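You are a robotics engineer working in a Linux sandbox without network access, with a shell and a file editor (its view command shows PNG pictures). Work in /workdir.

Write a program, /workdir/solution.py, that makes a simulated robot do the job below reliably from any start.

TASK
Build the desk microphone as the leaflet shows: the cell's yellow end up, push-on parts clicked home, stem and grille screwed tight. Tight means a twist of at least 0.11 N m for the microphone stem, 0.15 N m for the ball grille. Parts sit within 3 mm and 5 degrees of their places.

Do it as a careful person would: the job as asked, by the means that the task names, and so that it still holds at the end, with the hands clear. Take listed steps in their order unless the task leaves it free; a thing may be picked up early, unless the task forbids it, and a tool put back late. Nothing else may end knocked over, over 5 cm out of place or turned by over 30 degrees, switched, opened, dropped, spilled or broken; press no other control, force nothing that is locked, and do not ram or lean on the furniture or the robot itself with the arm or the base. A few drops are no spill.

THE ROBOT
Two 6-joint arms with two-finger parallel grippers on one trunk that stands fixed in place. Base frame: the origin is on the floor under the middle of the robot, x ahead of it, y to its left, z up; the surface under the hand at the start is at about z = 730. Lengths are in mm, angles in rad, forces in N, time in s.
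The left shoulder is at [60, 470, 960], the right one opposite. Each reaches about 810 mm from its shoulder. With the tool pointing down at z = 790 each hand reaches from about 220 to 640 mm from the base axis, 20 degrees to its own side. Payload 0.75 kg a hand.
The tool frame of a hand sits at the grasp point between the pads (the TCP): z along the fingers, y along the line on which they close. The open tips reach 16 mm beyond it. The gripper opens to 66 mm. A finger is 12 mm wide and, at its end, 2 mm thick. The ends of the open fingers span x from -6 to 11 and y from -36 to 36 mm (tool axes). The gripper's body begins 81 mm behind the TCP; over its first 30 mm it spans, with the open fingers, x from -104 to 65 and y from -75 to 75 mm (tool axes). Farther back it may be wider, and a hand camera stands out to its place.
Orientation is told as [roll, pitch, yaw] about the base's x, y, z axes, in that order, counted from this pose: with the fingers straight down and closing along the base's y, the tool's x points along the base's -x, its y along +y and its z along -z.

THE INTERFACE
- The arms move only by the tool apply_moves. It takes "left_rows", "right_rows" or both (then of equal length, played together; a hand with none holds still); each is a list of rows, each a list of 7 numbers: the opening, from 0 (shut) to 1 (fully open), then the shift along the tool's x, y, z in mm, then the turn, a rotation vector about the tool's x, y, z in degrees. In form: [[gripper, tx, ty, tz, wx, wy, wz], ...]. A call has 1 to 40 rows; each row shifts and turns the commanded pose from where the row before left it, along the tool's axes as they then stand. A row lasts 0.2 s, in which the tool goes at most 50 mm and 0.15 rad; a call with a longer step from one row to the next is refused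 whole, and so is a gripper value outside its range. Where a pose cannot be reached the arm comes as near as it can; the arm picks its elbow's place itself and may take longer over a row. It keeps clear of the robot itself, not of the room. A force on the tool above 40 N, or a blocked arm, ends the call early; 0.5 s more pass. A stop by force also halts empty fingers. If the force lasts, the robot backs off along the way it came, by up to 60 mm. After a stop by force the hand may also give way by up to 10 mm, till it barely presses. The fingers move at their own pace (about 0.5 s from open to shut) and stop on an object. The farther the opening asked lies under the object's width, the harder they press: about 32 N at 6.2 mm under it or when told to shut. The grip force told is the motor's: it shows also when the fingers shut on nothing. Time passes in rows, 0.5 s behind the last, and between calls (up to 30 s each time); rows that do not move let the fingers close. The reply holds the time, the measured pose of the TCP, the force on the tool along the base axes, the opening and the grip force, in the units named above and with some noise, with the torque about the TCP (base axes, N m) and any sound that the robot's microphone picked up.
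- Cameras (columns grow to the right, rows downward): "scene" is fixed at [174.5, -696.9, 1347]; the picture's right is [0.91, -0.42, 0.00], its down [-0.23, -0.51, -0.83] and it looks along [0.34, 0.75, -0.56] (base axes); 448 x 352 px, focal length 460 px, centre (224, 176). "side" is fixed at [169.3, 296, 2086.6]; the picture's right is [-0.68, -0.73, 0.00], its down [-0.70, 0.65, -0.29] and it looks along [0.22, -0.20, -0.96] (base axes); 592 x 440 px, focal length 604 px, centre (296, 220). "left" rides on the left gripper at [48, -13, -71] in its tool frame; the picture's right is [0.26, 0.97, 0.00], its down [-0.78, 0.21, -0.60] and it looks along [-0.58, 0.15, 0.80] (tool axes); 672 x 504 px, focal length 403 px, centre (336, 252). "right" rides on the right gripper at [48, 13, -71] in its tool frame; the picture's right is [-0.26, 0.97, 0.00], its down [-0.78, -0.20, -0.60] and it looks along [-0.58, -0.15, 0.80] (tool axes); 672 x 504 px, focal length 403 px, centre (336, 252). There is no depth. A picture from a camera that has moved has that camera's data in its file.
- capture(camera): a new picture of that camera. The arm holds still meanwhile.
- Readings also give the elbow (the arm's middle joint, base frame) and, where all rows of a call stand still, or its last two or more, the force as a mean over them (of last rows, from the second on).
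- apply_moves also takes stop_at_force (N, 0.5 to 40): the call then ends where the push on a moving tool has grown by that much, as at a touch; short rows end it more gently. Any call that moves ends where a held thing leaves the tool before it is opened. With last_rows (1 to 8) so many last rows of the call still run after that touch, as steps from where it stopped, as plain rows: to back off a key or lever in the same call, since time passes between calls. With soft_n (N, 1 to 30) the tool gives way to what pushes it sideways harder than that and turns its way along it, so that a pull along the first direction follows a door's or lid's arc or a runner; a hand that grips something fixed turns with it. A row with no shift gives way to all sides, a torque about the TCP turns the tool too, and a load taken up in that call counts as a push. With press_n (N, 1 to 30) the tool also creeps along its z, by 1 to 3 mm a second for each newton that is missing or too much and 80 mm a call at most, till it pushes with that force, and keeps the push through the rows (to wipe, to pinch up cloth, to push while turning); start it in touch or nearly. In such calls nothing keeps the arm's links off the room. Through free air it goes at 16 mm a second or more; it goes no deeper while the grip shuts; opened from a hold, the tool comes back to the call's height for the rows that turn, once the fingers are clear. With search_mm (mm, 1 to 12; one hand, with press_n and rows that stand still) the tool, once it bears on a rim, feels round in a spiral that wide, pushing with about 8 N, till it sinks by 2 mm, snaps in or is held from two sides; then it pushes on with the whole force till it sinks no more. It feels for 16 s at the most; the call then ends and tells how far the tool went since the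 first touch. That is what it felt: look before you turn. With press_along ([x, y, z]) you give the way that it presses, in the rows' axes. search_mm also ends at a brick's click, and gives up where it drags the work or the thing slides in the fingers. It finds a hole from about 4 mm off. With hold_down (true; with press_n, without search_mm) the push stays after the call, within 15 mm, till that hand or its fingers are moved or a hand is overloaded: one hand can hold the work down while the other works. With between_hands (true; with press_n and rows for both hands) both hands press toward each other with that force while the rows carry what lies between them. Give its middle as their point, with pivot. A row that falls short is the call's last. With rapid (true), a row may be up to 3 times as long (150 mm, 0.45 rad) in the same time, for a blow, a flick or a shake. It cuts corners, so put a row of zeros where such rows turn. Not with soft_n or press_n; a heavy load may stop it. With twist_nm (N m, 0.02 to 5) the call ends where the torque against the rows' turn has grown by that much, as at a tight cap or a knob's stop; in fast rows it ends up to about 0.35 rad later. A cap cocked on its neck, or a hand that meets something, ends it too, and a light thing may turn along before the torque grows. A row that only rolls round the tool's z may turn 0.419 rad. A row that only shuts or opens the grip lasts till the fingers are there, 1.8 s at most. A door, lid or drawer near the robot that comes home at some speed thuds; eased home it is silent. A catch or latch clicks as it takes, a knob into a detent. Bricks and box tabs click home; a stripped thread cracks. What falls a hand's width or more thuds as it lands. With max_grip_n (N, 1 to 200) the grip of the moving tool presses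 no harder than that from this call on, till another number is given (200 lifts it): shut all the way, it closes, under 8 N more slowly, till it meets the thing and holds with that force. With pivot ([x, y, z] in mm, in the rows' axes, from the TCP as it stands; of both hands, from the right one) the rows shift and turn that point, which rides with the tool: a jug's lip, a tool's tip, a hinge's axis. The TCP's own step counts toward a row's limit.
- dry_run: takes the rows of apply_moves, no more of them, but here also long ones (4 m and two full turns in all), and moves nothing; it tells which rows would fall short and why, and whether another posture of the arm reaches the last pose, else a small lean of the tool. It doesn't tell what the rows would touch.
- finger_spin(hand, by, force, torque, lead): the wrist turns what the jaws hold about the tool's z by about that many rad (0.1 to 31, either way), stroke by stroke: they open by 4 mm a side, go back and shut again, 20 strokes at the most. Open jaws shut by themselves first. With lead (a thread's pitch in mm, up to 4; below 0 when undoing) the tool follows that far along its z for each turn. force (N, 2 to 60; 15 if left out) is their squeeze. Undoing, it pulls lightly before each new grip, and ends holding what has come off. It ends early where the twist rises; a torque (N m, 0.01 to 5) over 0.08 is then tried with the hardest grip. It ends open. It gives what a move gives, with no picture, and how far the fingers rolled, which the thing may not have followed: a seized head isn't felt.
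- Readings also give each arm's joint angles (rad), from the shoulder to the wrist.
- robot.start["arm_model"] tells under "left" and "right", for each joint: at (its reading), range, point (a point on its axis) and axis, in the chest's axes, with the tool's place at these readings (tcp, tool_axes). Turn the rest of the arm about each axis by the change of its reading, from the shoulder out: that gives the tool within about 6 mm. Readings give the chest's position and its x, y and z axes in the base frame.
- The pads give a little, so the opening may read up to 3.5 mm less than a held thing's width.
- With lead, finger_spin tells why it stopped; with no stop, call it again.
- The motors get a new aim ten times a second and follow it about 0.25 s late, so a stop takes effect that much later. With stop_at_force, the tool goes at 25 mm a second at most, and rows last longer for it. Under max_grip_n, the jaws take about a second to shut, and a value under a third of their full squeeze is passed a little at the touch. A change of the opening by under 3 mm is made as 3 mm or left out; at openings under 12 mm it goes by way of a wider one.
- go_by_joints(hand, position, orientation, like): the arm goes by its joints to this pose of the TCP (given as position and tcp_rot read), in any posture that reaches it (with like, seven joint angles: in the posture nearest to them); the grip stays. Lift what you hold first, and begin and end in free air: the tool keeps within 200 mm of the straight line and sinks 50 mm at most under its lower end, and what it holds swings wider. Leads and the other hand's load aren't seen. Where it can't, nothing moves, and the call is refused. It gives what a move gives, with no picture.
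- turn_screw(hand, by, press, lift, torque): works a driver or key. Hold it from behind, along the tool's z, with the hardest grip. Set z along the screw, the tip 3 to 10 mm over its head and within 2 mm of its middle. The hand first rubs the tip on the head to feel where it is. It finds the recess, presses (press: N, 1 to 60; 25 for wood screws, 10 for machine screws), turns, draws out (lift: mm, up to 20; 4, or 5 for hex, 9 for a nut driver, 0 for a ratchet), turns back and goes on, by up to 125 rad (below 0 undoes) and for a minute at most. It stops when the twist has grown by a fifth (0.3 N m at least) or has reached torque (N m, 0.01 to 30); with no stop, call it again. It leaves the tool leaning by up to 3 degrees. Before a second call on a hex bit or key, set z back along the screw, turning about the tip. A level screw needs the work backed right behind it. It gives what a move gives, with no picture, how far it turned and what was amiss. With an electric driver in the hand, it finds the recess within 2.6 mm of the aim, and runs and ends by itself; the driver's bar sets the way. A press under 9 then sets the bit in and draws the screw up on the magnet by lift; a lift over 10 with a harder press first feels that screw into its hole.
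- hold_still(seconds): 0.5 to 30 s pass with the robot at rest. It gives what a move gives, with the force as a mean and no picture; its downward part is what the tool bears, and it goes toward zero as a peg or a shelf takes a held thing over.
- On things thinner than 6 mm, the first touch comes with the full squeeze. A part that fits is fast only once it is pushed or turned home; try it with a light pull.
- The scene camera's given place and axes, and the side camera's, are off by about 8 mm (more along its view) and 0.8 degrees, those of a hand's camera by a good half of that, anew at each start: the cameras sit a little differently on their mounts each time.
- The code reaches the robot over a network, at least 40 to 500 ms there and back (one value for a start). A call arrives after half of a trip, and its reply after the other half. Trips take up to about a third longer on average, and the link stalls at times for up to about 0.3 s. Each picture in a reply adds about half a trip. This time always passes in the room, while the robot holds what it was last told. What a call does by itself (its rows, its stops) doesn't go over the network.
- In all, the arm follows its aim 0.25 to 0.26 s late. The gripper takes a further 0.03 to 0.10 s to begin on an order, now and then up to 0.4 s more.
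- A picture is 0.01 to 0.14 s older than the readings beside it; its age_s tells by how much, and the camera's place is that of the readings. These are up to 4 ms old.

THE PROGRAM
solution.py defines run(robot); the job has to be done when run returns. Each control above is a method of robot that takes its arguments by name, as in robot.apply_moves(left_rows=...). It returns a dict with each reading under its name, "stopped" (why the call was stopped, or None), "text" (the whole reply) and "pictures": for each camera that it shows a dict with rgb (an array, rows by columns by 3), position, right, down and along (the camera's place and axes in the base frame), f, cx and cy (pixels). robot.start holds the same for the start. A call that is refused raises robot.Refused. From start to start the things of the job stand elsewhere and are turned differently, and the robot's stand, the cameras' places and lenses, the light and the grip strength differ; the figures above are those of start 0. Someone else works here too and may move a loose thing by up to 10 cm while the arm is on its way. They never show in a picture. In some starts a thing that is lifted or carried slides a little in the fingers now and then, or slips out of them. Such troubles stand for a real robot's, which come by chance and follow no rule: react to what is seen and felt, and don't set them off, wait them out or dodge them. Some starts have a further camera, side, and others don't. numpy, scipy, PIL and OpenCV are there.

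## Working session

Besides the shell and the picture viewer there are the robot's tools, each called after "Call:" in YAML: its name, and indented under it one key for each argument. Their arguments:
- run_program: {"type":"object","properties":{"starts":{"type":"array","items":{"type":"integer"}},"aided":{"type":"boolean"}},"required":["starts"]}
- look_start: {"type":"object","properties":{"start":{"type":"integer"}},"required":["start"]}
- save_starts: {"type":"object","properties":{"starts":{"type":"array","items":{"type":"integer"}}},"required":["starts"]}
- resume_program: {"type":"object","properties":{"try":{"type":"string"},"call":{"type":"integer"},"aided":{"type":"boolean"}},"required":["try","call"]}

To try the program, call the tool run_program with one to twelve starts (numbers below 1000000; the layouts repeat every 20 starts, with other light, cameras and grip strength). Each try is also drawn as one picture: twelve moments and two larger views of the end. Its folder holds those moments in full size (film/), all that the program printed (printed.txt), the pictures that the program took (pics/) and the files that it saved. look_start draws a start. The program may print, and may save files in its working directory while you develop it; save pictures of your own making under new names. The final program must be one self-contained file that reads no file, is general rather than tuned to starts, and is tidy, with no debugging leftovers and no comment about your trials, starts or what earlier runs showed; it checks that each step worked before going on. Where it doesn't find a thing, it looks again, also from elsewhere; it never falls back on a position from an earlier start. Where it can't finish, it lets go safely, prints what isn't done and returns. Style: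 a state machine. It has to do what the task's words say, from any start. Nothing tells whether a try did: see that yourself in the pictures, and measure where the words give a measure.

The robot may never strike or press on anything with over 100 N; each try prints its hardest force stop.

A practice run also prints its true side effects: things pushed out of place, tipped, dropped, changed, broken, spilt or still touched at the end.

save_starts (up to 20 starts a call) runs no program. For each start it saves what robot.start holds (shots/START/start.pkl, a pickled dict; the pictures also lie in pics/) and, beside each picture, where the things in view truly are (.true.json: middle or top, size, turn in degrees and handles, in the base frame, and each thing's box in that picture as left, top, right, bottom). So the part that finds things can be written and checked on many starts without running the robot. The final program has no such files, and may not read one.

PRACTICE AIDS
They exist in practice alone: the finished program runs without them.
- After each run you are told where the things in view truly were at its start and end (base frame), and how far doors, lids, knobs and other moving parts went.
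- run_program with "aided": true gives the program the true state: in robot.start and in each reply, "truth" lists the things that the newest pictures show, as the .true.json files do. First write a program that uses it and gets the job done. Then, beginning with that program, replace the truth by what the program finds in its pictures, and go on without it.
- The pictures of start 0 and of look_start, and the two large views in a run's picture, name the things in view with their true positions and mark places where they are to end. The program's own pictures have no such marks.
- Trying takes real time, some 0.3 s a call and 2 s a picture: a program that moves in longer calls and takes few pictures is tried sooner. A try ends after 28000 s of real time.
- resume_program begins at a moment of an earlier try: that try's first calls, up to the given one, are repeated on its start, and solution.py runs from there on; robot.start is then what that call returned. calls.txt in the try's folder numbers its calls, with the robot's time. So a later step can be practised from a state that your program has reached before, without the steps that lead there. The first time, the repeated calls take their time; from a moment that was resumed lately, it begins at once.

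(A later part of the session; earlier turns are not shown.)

```bash
cd /workdir; ls; wc -l src/*.py; cat src/a_base.py src/b_arm.py
```

```text
dev
pics
runs
shots
solution.py
src
start0
v
  168 src/a_base.py
  228 src/b_arm.py
  115 src/c_view.py
   83 src/d_calib.py
  110 src/e_shapes.py
  116 src/f_things.py
  172 src/g_search.py
  121 src/h_space.py
  228 src/i_plan.py
  171 src/j_hands.py
  358 src/k_job.py
 1870 total
"""Builds the desk microphone with two soft-jointed arms and their hand cameras.

The program is a state machine (class Job).  It calibrates both arms on the
leaflet, finds the parts, draws the base to where a hand can stand upright
over it, and fits the parts in the leaflet's order.  Every state checks its
result by sight, sound or touch before the next one begins.

Lengths are in mm, angles in rad unless named degrees, forces in N.
"""
import contextlib
import copy
import functools
import itertools
from collections import Counter, namedtuple

import cv2
import numpy as np
from scipy.optimize import least_squares
from scipy.spatial import ConvexHull, cKDTree
from scipy.spatial.transform import Rotation


# ---------------------------------------------------------------- geometry

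EX, EY, UP = np.eye(3)
DOWNWARD = np.diag([-1.0, 1.0, -1.0])       # tool axes with the fingers down
BOARD_Z, TABLE_Z = 740.0, 730.0

Pose = namedtuple("Pose", "p R")


class Trouble(Exception):
    """A step did not work; the state machine decides what follows."""


class Stopped(Trouble):
    """The robot ended a move early."""


def vec(*values):
    return np.array(values, float)


def norm(v):
    return np.linalg.norm(v, axis=-1)


def unit(v):
    return v / np.maximum(norm(v), 1e-9)[..., None]


def turn(rotvec):
    return cv2.Rodrigues(np.array(rotvec, float))[0]


def rotvec(R):
    return Rotation.from_matrix(R).as_rotvec()


def rot_y(a):
    c, s = np.cos(a), np.sin(a)
    return np.array([[c, 0, s], [0, 1, 0], [-s, 0, c]])


def rot_z(a):
    c, s = np.cos(a), np.sin(a)
    return np.array([[c, -s, 0], [s, c, 0], [0, 0, 1]])


def tool_axes(roll=0.0, pitch=0.0, yaw=0.0):
    """Tool axes for roll, pitch and yaw in degrees from 'fingers down'."""
    roll, pitch, yaw = np.radians([roll, pitch, yaw])
    return rot_z(yaw) @ rot_y(pitch) @ turn(EX * roll) @ DOWNWARD


def bearing(v):
    return np.arctan2(v[1], v[0])


def wrap(a):
    return (a + np.pi) % (2 * np.pi) - np.pi


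def at_height(p, z):
    return vec(p[0], p[1], z)


def swing(a, b):
    """The least turn that takes direction a to direction b."""
    axis = np.cross(a, b)
    return turn(unit(axis) * np.arctan2(norm(axis), a @ b))


def placed(frame, pose):
    """A pose that is given in a frame's axes, in the axes of the frame's parent."""
    return Pose(frame.p + frame.R @ pose.p, frame.R @ pose.R)


def relative(frame, pose):
    return Pose((pose.p - frame.p) @ frame.R, frame.R.T @ pose.R)


# -------------------------------------------------------------- kinematics

UPPER_ARM, FOREARM, WRIST_TO_TCP = vec(59.55, 0, 300), 300.0, 199.7
JOINT_LOW = vec(-3.05, -1.81, 0.2, -3.05, -1.83, -3.0)
JOINT_HIGH = vec(3.05, 1.22, 3.1, 3.05, 2.19, 3.0)
JOINT_STIFFNESS = vec(43, 265, 227, 10.4, 37, 10.4)            # N m / rad
FINGER_END, FULL_OPENING = 15.75, 66.0
CAMERA_TURN = {"left": (-0.5441, -0.4188, 1.2639), "right": (-0.4487, -0.5827, 1.7593)}


def within_limits(q, margin):
    return q is not None and bool(((q > JOINT_LOW + margin) & (q < JOINT_HIGH - margin)).all())


class Chain:
    """One arm's kinematics, with the errors of its joints and mounts.

    errors: mount turn (3), mount shift (3), offsets of joints 2 to 6 (5),
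    camera shift (3) and camera turn (3).  All zero gives the arm as it is read.
    """

    def __init__(self, side, errors=np.zeros(17)):
        self.side, self.errors = side, errors
        self.sign = 1 if side == "right" else -1
        self.mount = turn(errors[0:3])
        self.shoulder = vec(60, -470 * self.sign, 960) + errors[3:6]
        self.offsets = np.r_[0, errors[6:11]]
        self.camera = Pose(vec(48, 12.7 * self.sign, -70.6) + errors[11:14],
                           turn(errors[14:17]) @ turn(CAMERA_TURN[side]))

    def links(self, q):
        """The TCP's pose, and a point on and the direction of each joint axis."""
        q, s = q + self.offsets, self.sign
        upper = self.mount @ rot_z(s * q[0]) @ rot_y(q[1])
        fore = upper @ rot_y(q[2])
        hand = fore @ rot_z(s * q[3]) @ rot_y(q[4])
        elbow = self.shoulder + upper @ UPPER_ARM
        wrist = elbow + fore[:, 2] * FOREARM
        points = np.array([self.shoulder, self.shoulder, elbow, wrist, wrist, wrist])
        axes = np.array([s * self.mount[:, 2], upper[:, 1], upper[:, 1],
                         s * fore[:, 2], hand[:, 1], s * hand[:, 2]])
        return Pose(wrist + hand[:, 2] * WRIST_TO_TCP, hand @ rot_z(s * q[5])), points, axes

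    def tool(self, q):
        return self.links(q)[0]

    def eye(self, q):
        return placed(self.tool(q), self.camera)

    def jacobian(self, q, tip):
        """How a point fixed in the tool shifts (3 rows) and turns (3 rows) with the joints."""
        (p, R), points, axes = self.links(q)
        return np.vstack([np.cross(axes, p + R @ tip - points).T, axes.T])

    def joints(self, p, R):
        """Joint angles for a TCP pose; None if it is out of reach."""
        w = self.mount.T @ (p - R[:, 2] * WRIST_TO_TCP - self.shoulder)
        upper, crook = norm(UPPER_ARM), np.arctan2(UPPER_ARM[0], UPPER_ARM[2])
        cosine = (w @ w - upper ** 2 - FOREARM ** 2) / (2 * upper * FOREARM)
        if abs(cosine) > 1:
            return None
        bend = np.arccos(cosine)
        lift = np.arctan2(norm(w[:2]), w[2]) - np.arctan2(FOREARM * np.sin(bend), upper + FOREARM * cosine)
        M = (self.mount @ rot_z(bearing(w)) @ rot_y(lift + bend)).T @ R
        return vec(self.sign * bearing(w), lift - crook, bend + crook, self.sign * bearing(M[:, 2]),
                   np.arccos(np.clip(M[2, 2], -1, 1)), self.sign * np.arctan2(M[2, 1], -M[2, 0])) - self.offsets


# ------------------------------------------------------------------ motion

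HARDEST_READING = 35.0          # N; a push ends here, short of the robot's own stop


class Link:
    """The robot and its newest readings; `clicks` counts the fits heard to snap in and not to pop out."""

    def __init__(self, robot):
        self.robot, self.readings, self.clicks = robot, robot.start, 0

    def call(self, control, **arguments):
        try:
            reply = getattr(self.robot, control)(**arguments)
        except self.robot.Refused as refusal:
            raise Trouble(f"{control} was refused: {refusal}")
        if "left_position" in reply:
            self.readings = reply
        heard = str(reply.get("heard") or "")
        self.clicks += heard.count("snap") - heard.count("pop")
        return reply


class Arm:
    """One arm, steered in joint space against the sag and friction of its joints.

    `tip` is the point, fixed in the tool, that the moves place; `aim` holds the
    joint angles last commanded and `goal` the pose that they were meant to give.
    `held` is the thing in the fingers, with its pose in the tool's axes.
    """

    def __init__(self, link, side):
        self.link, self.side, self.held = link, side, None
        self.read = self.chain = Chain(side)
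        self.tip, self.trim, self.gain = np.zeros(3), np.zeros(6), np.ones(3)
        self.opening = min(self.width, FULL_OPENING)
        self.aim, self.goal, self.aim_known = self.q, self.pose, False

    def reading(self, name):
        return np.array(self.link.readings[f"{self.side}_{name}"], float)

    @property
    def width(self):
        return float(self.reading("width"))

    @property
    def q(self):
        """The joint readings, sharpened by the finer reading of the TCP's pose."""
        q = np.delete(self.reading("joint angles"), 2)
        p, R = self.read.tool(q)
        axes = tool_axes(*np.degrees(self.reading("tcp_rot")))
        weight = 1 / np.repeat([50, 0.6], 3)
        A = np.vstack([self.read.jacobian(q, np.zeros(3)) * weight[:, None], np.eye(6)])
        b = np.r_[np.r_[self.reading("position") - p, rotvec(axes @ R.T)] * weight, np.zeros(6)]
        return q + np.linalg.lstsq(A, b, rcond=None)[0]

    @property
    def pose(self):
        """Where the tip truly is, and the tool's true axes."""
        return self.tip_pose(self.q)

    def holds(self):
        return self.held is not None and self.width > 6

    def tip_pose(self, q):
        p, R = self.chain.tool(q)
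        return Pose(p + R @ self.tip, R)

    def use_tip(self, tip):
        self.goal, self.tip = Pose(self.goal.p + self.goal.R @ (tip - self.tip), self.goal.R), tip

    def joints(self, p, R):
        q = self.chain.joints(p - R @ self.tip, R)
        if not within_limits(q, 0.03):
            raise Trouble(f"the {self.side} arm cannot reach that far")
        return q

    def compensate(self, q, motion):
        """The command that brings the joints to q when they arrive with this motion."""
        tool, (shoulder, _, elbow, wrist, *_), axes = self.read.links(q)
        hand = wrist + tool.R[:, 2] * 75
        masses = ((0.8, shoulder + 0.65 * (elbow - shoulder)), (1.1, (elbow + wrist) / 2), (1.1, hand))
        loads = [9.81e-3 * axes[1] @ np.cross(UP, sum(m * (c - pivot) for m, c in borne))
                 for pivot, borne in ((shoulder, masses), (elbow, masses[1:]))]
        sag = vec(0, 2.1 * loads[0], 2.3 * loads[1], 0, 0, 0)
        friction = vec(5, 4 + loads[0], 6.5, 2.5, 2, 4.3)
        return q + 1e-3 * (friction * np.clip(motion / 0.003, -1, 1) - sag) + self.trim

    def play(self, steps, **options):
        """Plays shifts and turns (in degrees) along the tool's axes."""
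        rows = np.c_[np.full(len(steps), self.opening / FULL_OPENING), steps].tolist()
        for i in range(0, len(rows), 40):
            reply = self.link.call("apply_moves", **{self.side + "_rows": rows[i:i + 40]}, **options)
            if reply["stopped"]:
                self.aim, self.goal, self.trim, self.aim_known = self.q, self.pose, np.zeros(6), False
                raise Stopped(f"the {self.side} arm was stopped: {reply['stopped']}")

    def send(self, stops, pace=35.0, rest=0):
        """Commands straight lines in joint space, at most `pace` mm a row, then `rest` still rows."""
        path = [self.aim]
        for a, b in zip([self.aim, *stops], stops):
            poses = [self.read.tool(q) for q in np.linspace(a, b, 9)]
            rows = 8 * max(max(norm(u.p - v.p) / pace, norm(rotvec(u.R.T @ v.R)) / 0.12)
                           for u, v in zip(poses, poses[1:]))
            path += list(np.linspace(a, b, int(rows) + 2)[1:])
        poses = [self.read.tool(q) for q in path]
        steps = [relative(a, b) for a, b in zip(poses, poses[1:])]
        self.play([[*p, *np.degrees(rotvec(R))] for p, R in steps] + [[0] * 6] * rest)
        self.aim = path[-1]

    def synchronise(self):
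        """Makes the robot's commanded pose equal to `aim` again, as it is not after a stop."""
        q = self.compensate(self.q, 0)
        p, R = self.read.tool(q)
        try:
            reply = self.link.call("go_by_joints", hand=self.side, position=p.tolist(),
                                   orientation=Rotation.from_matrix(R @ DOWNWARD).as_euler("xyz").tolist(),
                                   like=np.insert(q, 2, 0).tolist())
        except Trouble:
            return
        self.aim, self.aim_known = q, not reply["stopped"]

    def sweep(self, stops):
        """Goes through free air by these joint vectors, and comes to rest at the last."""
        self.trim = np.zeros(6)
        if not self.aim_known:
            self.synchronise()
        motions = np.diff([self.q, *stops], axis=0) / 5
        self.goal = self.tip_pose(stops[-1])
        self.send([self.compensate(q, motion) for q, motion in zip(stops, motions)], rest=2)
        if np.abs(self.q - stops[-1]).max() > 0.1:
            self.aim_known = False
            raise Trouble(f"the {self.side} arm did not get where it was sent")

    def glide(self, p, pace=15.0):
        """Moves the tip on a straight line, keeping the tool's axes."""
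        start, R = self.goal
        path = [self.joints(point, R) for point in np.linspace(start, p, int(norm(p - start) / pace) + 2)]
        self.goal = Pose(p, R)
        self.send([self.compensate(b, b - a) for a, b in zip(path, path[1:])])

    def steer(self, p, gain):
        """Bends the wrist, whose joints stick least, so that the tip comes over p."""
        J = self.chain.jacobian(self.q, self.tip)[:2, 3:5]
        change = gain * np.linalg.solve(J.T @ J + 40 ** 2 * np.eye(2), J.T @ (p - self.pose.p)[:2])
        self.trim[3:5] = np.clip(self.trim[3:5] + change, -0.1, 0.1)

    def advance(self, p):
        """Moves the tip to p, and trims the joints that trail for the next move."""
        self.glide(p)
        self.trim += 0.6 * np.clip(self.joints(*self.goal) - self.q, -0.02, 0.02)

    def lower(self, p, tolerance=0.7):
        """Brings the tip straight down onto p; returns how far above p it has come to rest."""
        owed, height = 0.0, self.pose.p[2] - p[2]
        for count in range(24):
            step = np.clip(0.45 * height, min(2.5, height), max(7, height - 25)) if height > 0.5 else 0
            if height - step > 12:
                self.advance(at_height(p, self.goal.p[2] - step))
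            else:
                self.glide(at_height(p, self.goal.p[2] - step))
            miss = self.pose.p - p
            owed, height = max(0, owed + step - height + miss[2]), miss[2]
            if owed > 10 or height < 0.5 and (norm(miss[:2]) < tolerance or count > 16):
                break
            if height < 12:
                self.steer(p, 0.7)
        return height

    def bear(self, p, force):
        """Commands the tip to p, on its way down, with a downward push on top of that."""
        self.goal = Pose(p, self.goal.R)
        q = self.joints(*self.goal)
        deflection = 1e-3 * force * self.chain.jacobian(self.q, self.tip)[2] / JOINT_STIFFNESS
        self.send([self.compensate(q, q - self.joints(p + 3 * UP, self.goal.R)) - deflection])

    def wiggle(self):
        """Rolls the wrist to and fro about the tip, so that a part that bears on a rim slides off it."""
        J = self.chain.jacobian(self.q, self.tip)[:2]
        stroke = 0.25 * np.r_[0, 0, 0, np.linalg.solve(J[:, 3:5], -J[:, 5]), 1]
        self.send([self.aim + stroke * share for share in (1, -1, 1, -1, 0)])

    def push(self, p, most, axis=UP, wiggles=0):
        """Goes down an axis to p, or till a click, with up to `most` N; returns how far above p it ends."""
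        force, lead, clicks = 0.0, np.clip(self.goal.p[2] - self.pose.p[2], -4, 4), self.link.clicks
        for _ in range(80):
            z = self.pose.p[2]
            if z < p[2] + 0.3 or self.link.clicks > clicks or self.reading("ft_force")[2] > HARDEST_READING:
                break
            track = p + axis * (z - p[2])
            self.bear(at_height(track, z + lead - 2), force)
            self.steer(track, 0.4)
            if z - self.pose.p[2] > 1.2:
                force = max(0, force - 4)
            elif force < most:
                force += 2
            elif wiggles and z > p[2] + 2.5:
                wiggles -= 1
                self.wiggle()
            else:
                break
        return self.pose.p[2] - p[2]

    def relax(self):
        """Commands the posture that the arm has, so that it presses on nothing."""
        self.goal, self.trim = self.pose, np.zeros(6)
        self.send([self.compensate(self.q, 0)], pace=10)

    def roll(self, angle, pace=0.2):
        """Turns the tool clockwise about its z."""
        rows = int(abs(angle) / pace) + 1
        self.play([[0, 0, 0, 0, 0, np.degrees(angle / rows)]] * rows)
        step = Pose(np.zeros(3), rot_z(angle))
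        self.aim, self.goal = self.read.joints(*placed(self.read.tool(self.aim), step)), placed(self.goal, step)

    def set_opening(self, opening, squeeze=200):
        self.opening = float(np.clip(opening, 0, FULL_OPENING))
        self.play([[0] * 6], max_grip_n=squeeze)

    def look(self):
        picture = self.link.call("capture", camera=self.side)["pictures"][self.side]
        R = np.array([picture[k] for k in ("right", "down", "along")]).T @ self.read.camera.R.T
        q = self.read.joints(picture["position"] - R @ self.read.camera.p, R)
        if q is None or np.abs(q - self.q).max() > 0.02:
            q = self.q
        return View(picture, self.chain, q, self.width, self.gain)
```

```bash
cd /workdir; cat src/j_hands.py src/k_job.py
```

```text
# ------------------------------------------------------------------ skills

THREAD_TURN, THREAD_PITCH, STROKE = 6 * np.pi, 1.5, 2.8
EMPTY_SIGHT = vec(-18, 38, 100)          # where an empty hand has a thing to look at it (tool axes)


class Hands:
    """What the states are made of: going, looking, taking hold and letting go."""

    def __init__(self, world):
        self.world = world

    def travel(self, arm, q):
        if np.abs(q - arm.q).max() > 0.02:
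            arm.sweep(self.world.space(arm).route(arm.q, q, left_or_mirrored(arm, *PARK)))

    def park(self, arm):
        if np.abs(left_or_mirrored(arm, *PARK) - arm.q).max() > 0.1:
            self.travel(arm, left_or_mirrored(arm, *PARK))

    def inspect(self, arm, target, R, sight=EMPTY_SIGHT):
        """Views of a point from two sides: with the point at `sight` in the tool, and at its mirror image."""
        space, views = self.world.space(arm), []
        inward = unit(at_height(arm.chain.shoulder - target, 0))
        for side in (1, -1):
            for share, lift, pull in itertools.product((1, 0.5, 0), (0, 25, 60), (0, 30, 60)):
                q = arm.chain.joints(target + lift * UP + pull * inward - R @ (sight * (1, side * share, 1)), R)
                if within_limits(q, 0.05) and q[2] > 0.45 and q[4] > 0.12 and space.clearance(q) > 14:
                    self.travel(arm, q)
                    views.append(arm.look())
                    break
        if not views:
            raise Trouble(f"the {arm.side} hand cannot get to where it should look")
        return views

    def find_base(self, views):
        """Looks for the base, with what is fitted on it, all over the mat."""
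        def rate(base):
            world.things["base"] = base
            world.restack()
            turn_to_match(world.assembly, views, base.middle)
            align(world.assembly, views, resting_freedom(base, 3, 2), (), (3, 1.5))
            return merit(align(world.assembly, views, resting_freedom(base, 1.5, 2), (), (2, 1))), base

        world = self.world
        bases = list(itertools.islice(candidates("base", views, likely_grounds("base", views, world.board, [])), 2))
        bases += [Thing("base", world.things["base"].pose)] if "base" in world.things else []
        rating, base = max(map(rate, bases), key=lambda entry: entry[0], default=(0, None))
        if rating < LEAST_MERIT["base"]:
            raise Trouble("the base was not found")
        world.things = {"base": base}
        world.restack()

    def find_assembly(self, views, carrier):
        """Corrects the pose of the base, and then that of the stem or the barrel, which may lean on it."""
        world, names = self.world, self.world.fitted
        world.restack()
        firm = [name for name in names if name in ("base", "cap", "knob", "stem")]
        match = align(world.assembly[:len(firm)], views, resting_freedom(world.things["base"], 3, 2),
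                      world.besides(*firm))
        world.restack()
        if carrier != "base":
            upper = world.assembly[names.index(carrier):]
            lever, play = upper[0].middle - upper[0].point(2), 0.05 if carrier == "barrel" else 0.01
            freedom = np.vstack([np.eye(3, 6) * (0.6 if merit(match) > 0.2 else 2.5),
                                 *(play * np.r_[np.cross(axis, lever), axis] for axis in (EX, EY))])
            match = align(upper, views, freedom, world.besides(*(thing.name for thing in upper)), (6, 3, 1.5, 1))
        if merit(match) < 0.8 * LEAST_MERIT[carrier]:
            raise Trouble(f"the {carrier} is not where it was")

    def watch_held(self, arm, views, play):
        """Corrects the pose of the held thing in the hand, which may be off by `play` or have slid."""
        def fit(freedom, blurs):
            thing = Thing(arm.held.name, arm.held.pose)
            match = align([thing], [view.from_tool() for view in views], freedom, (), blurs)
            return match.edges + 0.7 * match.colour, match, thing

        lever = arm.held.middle - arm.tip
        firm = fit(np.diag([play, play, 0.4, 0.01, 0.012, 0.01]), (2, 1))
        slid = fit(np.array([[*(views[0].tool.R[2] * 5), 0, 0, 0], [1.5, 0, 0, 0, 0, 0], [0, play, 0, 0, 0, 0],
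                             [0, 0, 0, 0.01, 0, 0], 0.1 * np.r_[np.cross(EY, lever), EY]]), (6, 3, 1.5, 1))
        _, match, arm.held = slid if slid[0] > firm[0] + 0.08 else firm
        if match.edges < 0.22:
            raise Trouble(f"the {arm.held.name} does not sit in the hand as it should")
        for view in views:
            view.cover(view.tool.p + skin_of([arm.held], 200)[0] @ view.tool.R.T)

    def hover(self, arm, point, R):
        self.travel(arm, arm.joints(point, R))
        arm.goal = Pose(point, R)

    def come_down(self, arm, point, R, height, tolerance=0.7):
        """Goes to this height over a point, and from there down onto it."""
        self.hover(arm, point + UP * height, R)
        if arm.lower(point, tolerance) > 2.5:
            raise Trouble(f"the {arm.side} hand met something on its way down")

    def shut_on(self, arm, name, least, most, squeeze=200):
        arm.set_opening(0, squeeze)
        if not least - 7 < arm.width < most + 2:
            raise Trouble(f"the {arm.side} hand has not got hold of the {name}")

    def take(self, arm, thing, grasp):
        """Shuts the fingers on a thing as the grasp says."""
        arm.use_tip(grasp.tip)
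        arm.set_opening(grasp.opening)
        self.come_down(arm, grasp.point, grasp.R, prism_corners(thing)[:, 2].max() - grasp.point[2] + 28, 1.0)
        width = thing.shape.width((grasp.point - thing.pose.p) @ thing.pose.R[:, 2])
        self.shut_on(arm, thing.name, width, 2 * thing.shape.radius)

    def let_go(self, arm, top):
        """Opens the fingers and lifts them over this level."""
        arm.relax()
        arm.held = None
        arm.set_opening(arm.width + FINGER_ROOM + 2)
        ends = arm.chain.tool(arm.q)
        arm.glide(arm.goal.p + UP * max(top + 25 - (ends.p + ends.R[:, 2] * FINGER_END)[2], 25), pace=12)

    def hold_barrel(self, arm):
        """Takes the barrel from the side, low enough for the other hand to turn over it."""
        world, tip = self.world, vec(2, 0, 2)
        point = world.things["barrel"].point(32)
        space = Space(arm.chain, world.points(axis=point), FULL_OPENING)
        cost, R = space.posture([Pose(point, tool_axes(pitch=-82))], tip, range(0, 360, 10))
        if cost == np.inf:
            raise Trouble(f"the {arm.side} hand cannot get at the barrel")
        arm.set_opening(FULL_OPENING)
        self.find_assembly(self.inspect(arm, point, R, vec(-5, 25, 85)), "barrel")
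        point = world.things["barrel"].point(32)
        arm.use_tip(tip)
        self.travel(arm, arm.joints(point - 55 * R[:, 2], R))
        for distance in (40, 28, 18, 10, 5, 2, 0):
            arm.advance(point - distance * R[:, 2])
        self.shut_on(arm, "barrel", 31, 32, squeeze=22)
        arm.relax()

    def leave_barrel(self, arm):
        arm.set_opening(FULL_OPENING)
        arm.relax()
        arm.glide(arm.goal.p - 65 * arm.goal.R[:, 2], pace=12)

    def turn_tight(self, arm, thing, turned, twist):
        """Turns a part down its thread, stroke by stroke, till the wrist reads this twist; yields each step."""
        arm.use_tip(vec(0.5, 0, arm.tip[2]))
        point, tight = at_height(thing.pose.p, arm.pose.p[2]), 0
        arm.bear(at_height(point, arm.goal.p[2]), 3)
        while tight < 3:
            ahead = THREAD_TURN - 0.5 - turned
            if ahead < -3 * np.pi:
                raise Trouble(f"the {thing.name} does not come tight")
            room = STROKE - arm.chain.sign * arm.aim[5]
            if room < 0.05 or ahead < 0.1 and room < 0.4 and not tight:
                self.take_anew(arm, thing, point)
                continue
            angle = 0.015 if tight else min(room, max(min(ahead, 1.5), 0.04 if ahead > -1.2 else 0.2))
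            arm.roll(angle)
            point[2] -= angle * THREAD_PITCH / (2 * np.pi)
            turned += angle
            tight = tight + 1 if arm.reading("wrist_torque")[2] > twist else 0
            yield angle

    def take_anew(self, arm, thing, point):
        """Lets a screwed part go, turns the wrist back, and takes the part again at this point."""
        width, (_, R) = arm.width, arm.goal
        arm.set_opening(width + FINGER_ROOM)
        arm.glide(at_height(point, arm.goal.p[2] + 7))
        arm.roll(-STROKE - arm.chain.sign * arm.aim[5], pace=0.4)
        arm.lower(point, 1.0)
        self.shut_on(arm, thing.name, width, width + 2)


# ----------------------------------------------------------- state machine

# Poses of the left TCP (x, y, z, and roll, pitch, yaw in degrees); the right hand mirrors them.
CALIBRATION_POSES = ((380, 320, 1060, -25, -50, -15), (280, 270, 880, -25, -30, -20), (400, 80, 880, -5, -35, -55),
                     (400, 60, 1040, -35, 5, -25), (360, 220, 960, 40, 0, -75), (270, 220, 870, 20, -30, -45),
                     (270, 180, 980, 15, -50, -55), (400, 50, 1040, -10, -50, 20))
SURVEY_POSES = ((310, 60, 1030, 0, 20, 0), (350, 230, 1060, 0, 20, -80), (320, 180, 1050, 0, 20, -20),
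                (320, 390, 1040, 0, 20, -10), (300, 500, 1030, 0, 20, -20))
POSE_CHANGES = ((0, 0, 0, 0, 0, 0), (10, 35, 15, -5, 0, -5), (-35, 0, 5, 0, 0, 20), (-30, 30, -10, 5, -5, -15))
SEARCH_ORDER = ("barrel", "grille", "stem", "ring", "cap", "cell", "capsule", "knob")
TWIST_READING = {"stem": 0.24, "grille": 0.29}          # N m: the twist asked for, the wrist's friction and a margin
FIRM_PUSH, GRIPPED_PUSH, LEADING_PUSH = 30, 14, 4
MOST_TROUBLES = 9


class Job:
    """Each state is a method that returns the next state, or None when there is no more to do."""

    def __init__(self, robot):
        self.link = Link(robot)
        self.arms = [Arm(self.link, side) for side in ("left", "right")]
        self.world = self.hands = self.arm = self.name = self.place = self.trouble = None
        self.views, self.done, self.kinds = [], [], ()
        self.troubles, self.visits = Counter(), Counter()
        self.turned, self.tight, self.clicks_due = 0.0, False, 0

    def run(self, state):
        while state:
            try:
                self.visits[state.__name__, self.name] += 1
                if self.visits[state.__name__, self.name] > 2 * MOST_TROUBLES:
                    return self.give_up(f"the {self.name} takes too many tries")
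                state = state()
            except Trouble as trouble:
                self.troubles[len(self.done)] += 1
                if self.troubles[len(self.done)] > MOST_TROUBLES:
                    return self.give_up(trouble)
                state = self.recover if self.world else self.calibrate

    def use(self, arm):
        """Gives the work to one arm, and takes the other out of its way."""
        self.hands.park(self.world.partner(arm))
        self.arm = arm
        return arm

    def calibrate(self):
        """Looks at the leaflet and the mat from set postures, high over everything."""
        for arm in self.arms:
            arm.set_opening(FULL_OPENING)
            arm.sweep([left_or_mirrored(arm, *PARK)])
        views = {"leaflet": [], "mat": []}
        for arm in self.arms:
            for subject, poses in (("leaflet", CALIBRATION_POSES), ("mat", SURVEY_POSES)):
                for pose in poses:
                    arm.sweep([left_or_mirrored(arm, *pose)])
                    views[subject].append(arm.look())
            arm.sweep([left_or_mirrored(arm, *PARK)])
        chains, leaflet = calibrate(views["leaflet"])
        self.views, everything = views["mat"], views["mat"] + views["leaflet"]
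        for arm in self.arms:
            own = [view for view in everything if view.side == arm.side]
            arm.chain, arm.gain = chains[arm.side], white_balance(own)
            for view in own:
                view.gain = arm.gain
                view.place(arm.chain)
        self.world = World(self.arms, Board(everything, leaflet))
        self.hands = Hands(self.world)
        return self.identify

    def survey(self):
        """Looks over the whole mat again, each time from other places."""
        change = POSE_CHANGES[sum(self.troubles.values()) % len(POSE_CHANGES)]
        self.views = []
        for arm in self.arms:
            self.use(arm).set_opening(FULL_OPENING)
            for pose in SURVEY_POSES:
                q = left_or_mirrored(arm, *np.add(pose, change))
                if within_limits(q, 0.05) and self.world.space(arm).clearance(q) > 25:
                    self.hands.travel(arm, q)
                    self.views.append(arm.look())
        return self.identify

    def identify(self):
        """Finds the base and all loose parts in the newest views of the mat."""
        world, views, before = self.world, self.views, self.world.things
        self.views = []
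        self.hands.find_base(views)
        for name in SEARCH_ORDER:
            if name not in world.fitted:
                known = before.get(name)
                thing = search(name, views, world.board, world.besides(), known, rigour=1.5 if known else 1) or known
                if thing:
                    world.things[name] = thing
        missing = [name for name in PARTS if name not in world.things]
        if missing and sum(self.troubles.values()) < 2:
            raise Trouble(f"the {missing[0]} was not found")
        return self.choose

    def choose(self):
        """Decides what comes next: clearing the base's way, drawing it up, or the next part."""
        world = self.world
        if "stem" in world.fitted:
            world.berth = world.stud
        elif world.berth is None:
            world.choose_berth()
        if norm((world.berth - world.stud)[:2]) > 22:
            self.name, self.kinds = world.blocker(), ("stand", "lay")
            return self.fetch if self.name else self.drag
        if len(self.done) == len(PARTS):
            return self.finish
        self.name, self.kinds = list(PARTS)[len(self.done)], ("seat", "stand", "lay")
        if self.name not in world.things:
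            raise Trouble(f"the {self.name} was not found")
        return self.check if self.name in world.fitted else self.fetch

    def drag(self):
        """Draws the base to its berth by the stud."""
        world, hands, base = self.world, self.hands, self.world.things["base"]
        lane = np.linspace(world.stud, at_height(world.berth, world.stud[2]), 3) + 4 * UP
        grasp = world.reach(lane, vec(3, 0, FINGER_END), 30, self.arms, without=world.fitted)
        arm = self.use(grasp.arm)
        arm.set_opening(FULL_OPENING)
        hands.find_assembly(hands.inspect(arm, world.stud, grasp.R), "base")
        start, goal = world.stud + 4 * UP, at_height(world.berth, world.stud[2] + 4)
        arm.use_tip(grasp.tip)
        arm.set_opening(grasp.opening)
        hands.come_down(arm, start, grasp.R, 35, 1.5)
        hands.shut_on(arm, "stud", 9, 10)
        way = unit(goal - start)
        for _ in range(25):
            here = arm.pose.p
            if (goal - here) @ way < 4:
                break
            error = start + way * min((here - start) @ way + 30, norm(goal - start)) - here
            arm.glide(arm.goal.p + error * (1, 1, 0.5) * min(1, 30 / norm(error)), pace=6)
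        world.shift_assembly(arm.pose.p - start)
        hands.let_go(arm, world.stud[2] + 20)
        arm.set_opening(FULL_OPENING)
        views = hands.inspect(arm, base.middle, grasp.R, EMPTY_SIGHT + vec(-15, 0, 50))
        turn_to_match(world.assembly, views, world.stud)
        hands.find_assembly(views, "base")
        return self.choose

    def fetch(self):
        """Looks at the part from close by and picks it up."""
        world, hands, name = self.world, self.hands, self.name
        guess = world.things[name]
        grasp = world.plan(guess, self.kinds)
        if grasp is None:
            raise Trouble(f"there is no way to take the {name}")
        arm = self.use(grasp.arm)
        arm.set_opening(FULL_OPENING)
        thing = search(name, hands.inspect(arm, guess.middle, grasp.R), world.board, world.besides(name), guess, 70)
        if thing is None:
            del world.things[name]
            raise Trouble(f"the {name} is not where it was seen")
        world.things[name], axis = thing, thing.pose.R[:, 2]
        if norm(thing.middle - guess.middle) > 10 or axis @ guess.pose.R[:, 2] < 0.97:
            return self.choose
        grip = (grasp.point - guess.pose.p) @ guess.pose.R[:, 2]
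        yaw = bearing(axis) - bearing(guess.pose.R[:, 2]) if abs(axis[2]) < 0.5 else 0
        hands.take(arm, thing, grasp._replace(point=thing.point(grip), R=rot_z(yaw) @ grasp.R))
        held = Thing(name, relative(arm.chain.tool(arm.q), world.things.pop(name).pose))
        point, axis = held.point(grip), held.pose.R[:, 2]
        held.move(point, np.r_[-point[1] * EY, rotvec(swing(axis, unit(axis * (1, 0, 1))))])
        arm.held = held
        hands.watch_held(arm, [arm.look()], 1.2)
        arm.glide(arm.goal.p + 40 * UP)
        return self.carry

    def carry(self):
        """Decides where the held part goes."""
        arm = self.arm
        if not arm.holds():
            raise Trouble(f"the {self.name} has left the hand")
        pads = vec(3, 0, FINGER_END - PARTS[self.name].bite)
        arm.use_tip(arm.held.point((pads - arm.held.pose.p) @ arm.held.pose.R[:, 2]))
        self.place = self.world.destination(arm, arm.held, arm.tip, self.kinds)
        if self.place.kind is None:
            raise Trouble(f"there is no place for the {self.name}")
        return self.offer if self.place.kind == "seat" else self.set_down

    def set_down(self):
        """Stands or lays the held part on a free spot, to be taken from there in a better way."""
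        world, hands, arm, (_, kind, point, R) = self.world, self.hands, self.arm, self.place
        wanted = R @ arm.held.pose.R[:, 2]
        hands.travel(arm, arm.joints(point + 40 * UP, R))
        hands.watch_held(arm, [arm.look()], 0.4)
        R = swing(R @ arm.held.pose.R[:, 2], wanted) @ R
        depth = -np.min((skin_of([arm.held], 400)[0] - arm.tip) @ R[2])
        point = at_height(point, BOARD_Z + depth)
        hands.come_down(arm, point + 7 * UP, R, 30, 4.0)
        arm.push(point - 8 * UP, 4)
        thing = Thing(self.name, placed(arm.chain.tool(arm.q), arm.held.pose))
        resting = UP if kind == "stand" else unit(at_height(wanted, 0))
        thing.move(thing.middle, np.r_[0, 0, 0, rotvec(swing(thing.pose.R[:, 2], resting))])
        world.things[self.name] = thing
        hands.let_go(arm, prism_corners(thing)[:, 2].max())
        return self.choose

    def offer(self):
        """Leads the held part onto its place, and pushes it as far home as the grip allows."""
        world, hands, arm, name, part = self.world, self.hands, self.arm, self.name, PARTS[self.name]
        sight = vec(8, 32, max(arm.held.pose.p[2], FINGER_END) + 45)
        views = hands.inspect(arm, world.seat(name, part.meets).p, self.place.R, sight)
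        hands.watch_held(arm, views, 0.4)
        hands.find_assembly(views, part.carrier)
        mouth, axis = world.seat(name, part.meets).p, world.things[part.carrier].pose.R[:, 2]
        R, grip = swing(self.place.R @ arm.held.pose.R[:, 2], axis) @ self.place.R, arm.tip
        arm.use_tip(arm.held.pose.p)
        hands.hover(arm, mouth + 26 * UP, R)
        arm.lower(mouth + 2 * axis)
        self.turned, self.tight, clicks = 0.0, False, self.link.clicks
        if arm.push(world.seat(name, part.rests).p, LEADING_PUSH, axis, wiggles=4) > 2.5:
            arm.relax()
            arm.glide(at_height(arm.goal.p, mouth[2] + 25))
            return self.carry
        if part.fixing == "click" and self.link.clicks == clicks or name == "ring":
            most = FIRM_PUSH if name == "barrel" else LEADING_PUSH if name == "ring" else GRIPPED_PUSH
            arm.push(world.seat(name, part.home - 4).p, most, axis)
        self.clicks_due = max(self.clicks_due, clicks) + (part.fixing == "click")
        arm.use_tip(grip)
        arm.held = None
        world.mount(name)
        if name == "stem":
            return self.screw
        hands.let_go(arm, world.things[name].point(SHAPES[name].height)[2] + part.rests - part.home)
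        return self.screw if part.fixing == "screw" else self.check

    def press(self):
        """Clicks the part, and what is under it, home with the finger ends: on its top, or on its shoulder."""
        world, hands, arm, name = self.world, self.hands, self.arm, self.name
        shoulder = {"barrel": 61, "ring": 11}.get(name)
        point = world.things[name].point(shoulder or SHAPES[name].height)
        grasp = world.reach([point], vec(3, 0, FINGER_END), 40 if shoulder else 0, [arm])
        arm.use_tip(grasp.tip)
        arm.set_opening(grasp.opening)
        hands.come_down(arm, point + 4 * UP, grasp.R, 55 if shoulder else 24)
        arm.set_opening(0)
        clicks = self.link.clicks
        arm.push(point - 7 * UP, FIRM_PUSH)
        if self.link.clicks == clicks and self.visits["press", name] > 1:
            self.clicks_due = clicks
        hands.let_go(arm, world.things[name].point(SHAPES[name].height)[2])
        return self.check

    def screw(self):
        """Screws the part tight.  The other hand keeps the barrel from turning with the grille."""
        world, hands, name, part = self.world, self.hands, self.name, PARTS[self.name]
        thing, arm = world.things[name], self.arm
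        holder = world.partner(world.builder) if part.carrier == "barrel" else None
        if holder:
            hands.hold_barrel(self.use(holder))
        if holder or arm.opening > 0:
            arm = self.arm = world.builder if holder else self.use(world.builder)
            grasp = world.reach([thing.point(part.grips[0])], vec(0.5, 0, FINGER_END - part.bite),
                                2 * thing.shape.radius + FINGER_ROOM, [arm], [0])
            arm.set_opening(FULL_OPENING)
            views = hands.inspect(arm, thing.point(part.grips[0]), grasp.R)
            align([thing], views, np.eye(3, 6) * 4, world.besides(name))
            hands.take(arm, thing, grasp._replace(point=thing.point(part.grips[0])))
        for angle in hands.turn_tight(arm, thing, self.turned, TWIST_READING[name]):
            self.turned += angle
        self.tight = True
        arm.set_opening(arm.width + FINGER_ROOM)
        hands.let_go(arm, thing.point(thing.shape.height)[2])
        if holder:
            hands.leave_barrel(holder)
        return self.check

    def straighten(self):
        """Takes the leaning barrel by its top, its ring or its grille, and swings it upright about its foot."""
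        world, hands, arm = self.world, self.hands, self.arm
        thing = world.things[{"cell": "barrel", "capsule": "ring"}.get(self.name, self.name)]
        part, foot = PARTS[thing.name], world.things["barrel"].point(2)
        grasp = world.reach([thing.point(part.grips[0])], vec(3, 0, FINGER_END - part.bite),
                            2 * thing.shape.radius + FINGER_ROOM, [arm])
        hands.take(arm, thing, grasp)
        (p, R), closing = arm.pose, grasp.R[:, 1]
        upright = swing(unit(grasp.point + closing * ((p - grasp.point) @ closing) - foot), UP)
        arm.goal = Pose(arm.goal.p, upright @ R)
        for _ in range(4):
            arm.advance(foot + upright @ (p - foot) - UP)
        hands.let_go(arm, world.things[self.name].point(SHAPES[self.name].height)[2])
        return self.check

    def check(self):
        """Looks whether the part is at its place, and sends it back to be pressed or screwed if need be."""
        world, hands, name, part = self.world, self.hands, self.name, PARTS[self.name]
        top = world.things[name].point(SHAPES[name].height)
        arm = self.use(self.arm)
        grasp = world.reach([top + 40 * UP], vec(3, 0, FINGER_END), FULL_OPENING, [arm])
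        arm.set_opening(FULL_OPENING)
        views = hands.inspect(arm, top - 12 * UP, grasp.R)
        hands.find_assembly(views, "base" if name in ("cap", "knob") else "barrel" if part.carrier == "barrel" else name)
        thing = Thing(name, world.things[name].pose)
        match = align([thing], views, np.diag([1.0, 1.0, 4.0, 0, 0, 0])[:3], world.besides(name))
        offset = thing.pose.p - world.things[name].pose.p
        if merit(match) < 0.7 * LEAST_MERIT[name] or norm(offset[:2]) > 3:
            world.unmount(name)
            self.clicks_due -= part.fixing == "click"
            raise Trouble(f"the {name} is not at its place")
        if world.lean > (1.1 if name == "grille" else 3) and self.visits["straighten", name] < 4:
            return self.straighten
        if part.fixing == "screw" and not self.tight:
            return self.screw
        if part.fixing != "screw" and offset[2] > 2.5 or self.link.clicks < self.clicks_due and name != "stem":
            return self.press
        self.done.append(name)
        return self.choose

    def recover(self):
        """Frees both hands; a part that is still held is put down, and then all is looked at anew."""
        for arm in self.arms:
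            if not arm.holds():
                arm.held = None
                arm.set_opening(arm.width + FINGER_ROOM)
            arm.relax()
            if self.world.space(arm).clearance(arm.q) < 20:
                level = arm.pose.R[2, 2] > -0.25 and not arm.held
                arm.glide(arm.goal.p + (-65 * arm.goal.R[:, 2] if level else 60 * UP))
        if self.arm and self.arm.held:
            self.kinds = ("stand", "lay")
            return self.carry
        return self.survey

    def finish(self):
        for arm in self.arms:
            self.hands.park(arm)
        print("The microphone is built.")

    def give_up(self, reason):
        """Puts down what is held, takes the hands away and tells what is left to do."""
        with contextlib.suppress(Trouble):
            if self.arm and self.arm.holds():
                self.kinds = ("stand", "lay")
                self.carry()
                self.set_down()
        for arm in self.arms:
            with contextlib.suppress(Trouble):
                if arm.holds():
                    arm.lower(at_height(arm.pose.p, TABLE_Z))
            with contextlib.suppress(Trouble):
                arm.relax()
                arm.held = None
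                arm.set_opening(FULL_OPENING)
                arm.glide(arm.goal.p + 60 * UP)
            with contextlib.suppress(Trouble):
                if self.hands:
                    self.hands.park(arm)
        print(f"Stopped because {reason}. Not done: {', '.join(name for name in PARTS if name not in self.done)}.")


def run(robot):
    job = Job(robot)
    job.run(job.calibrate)
```

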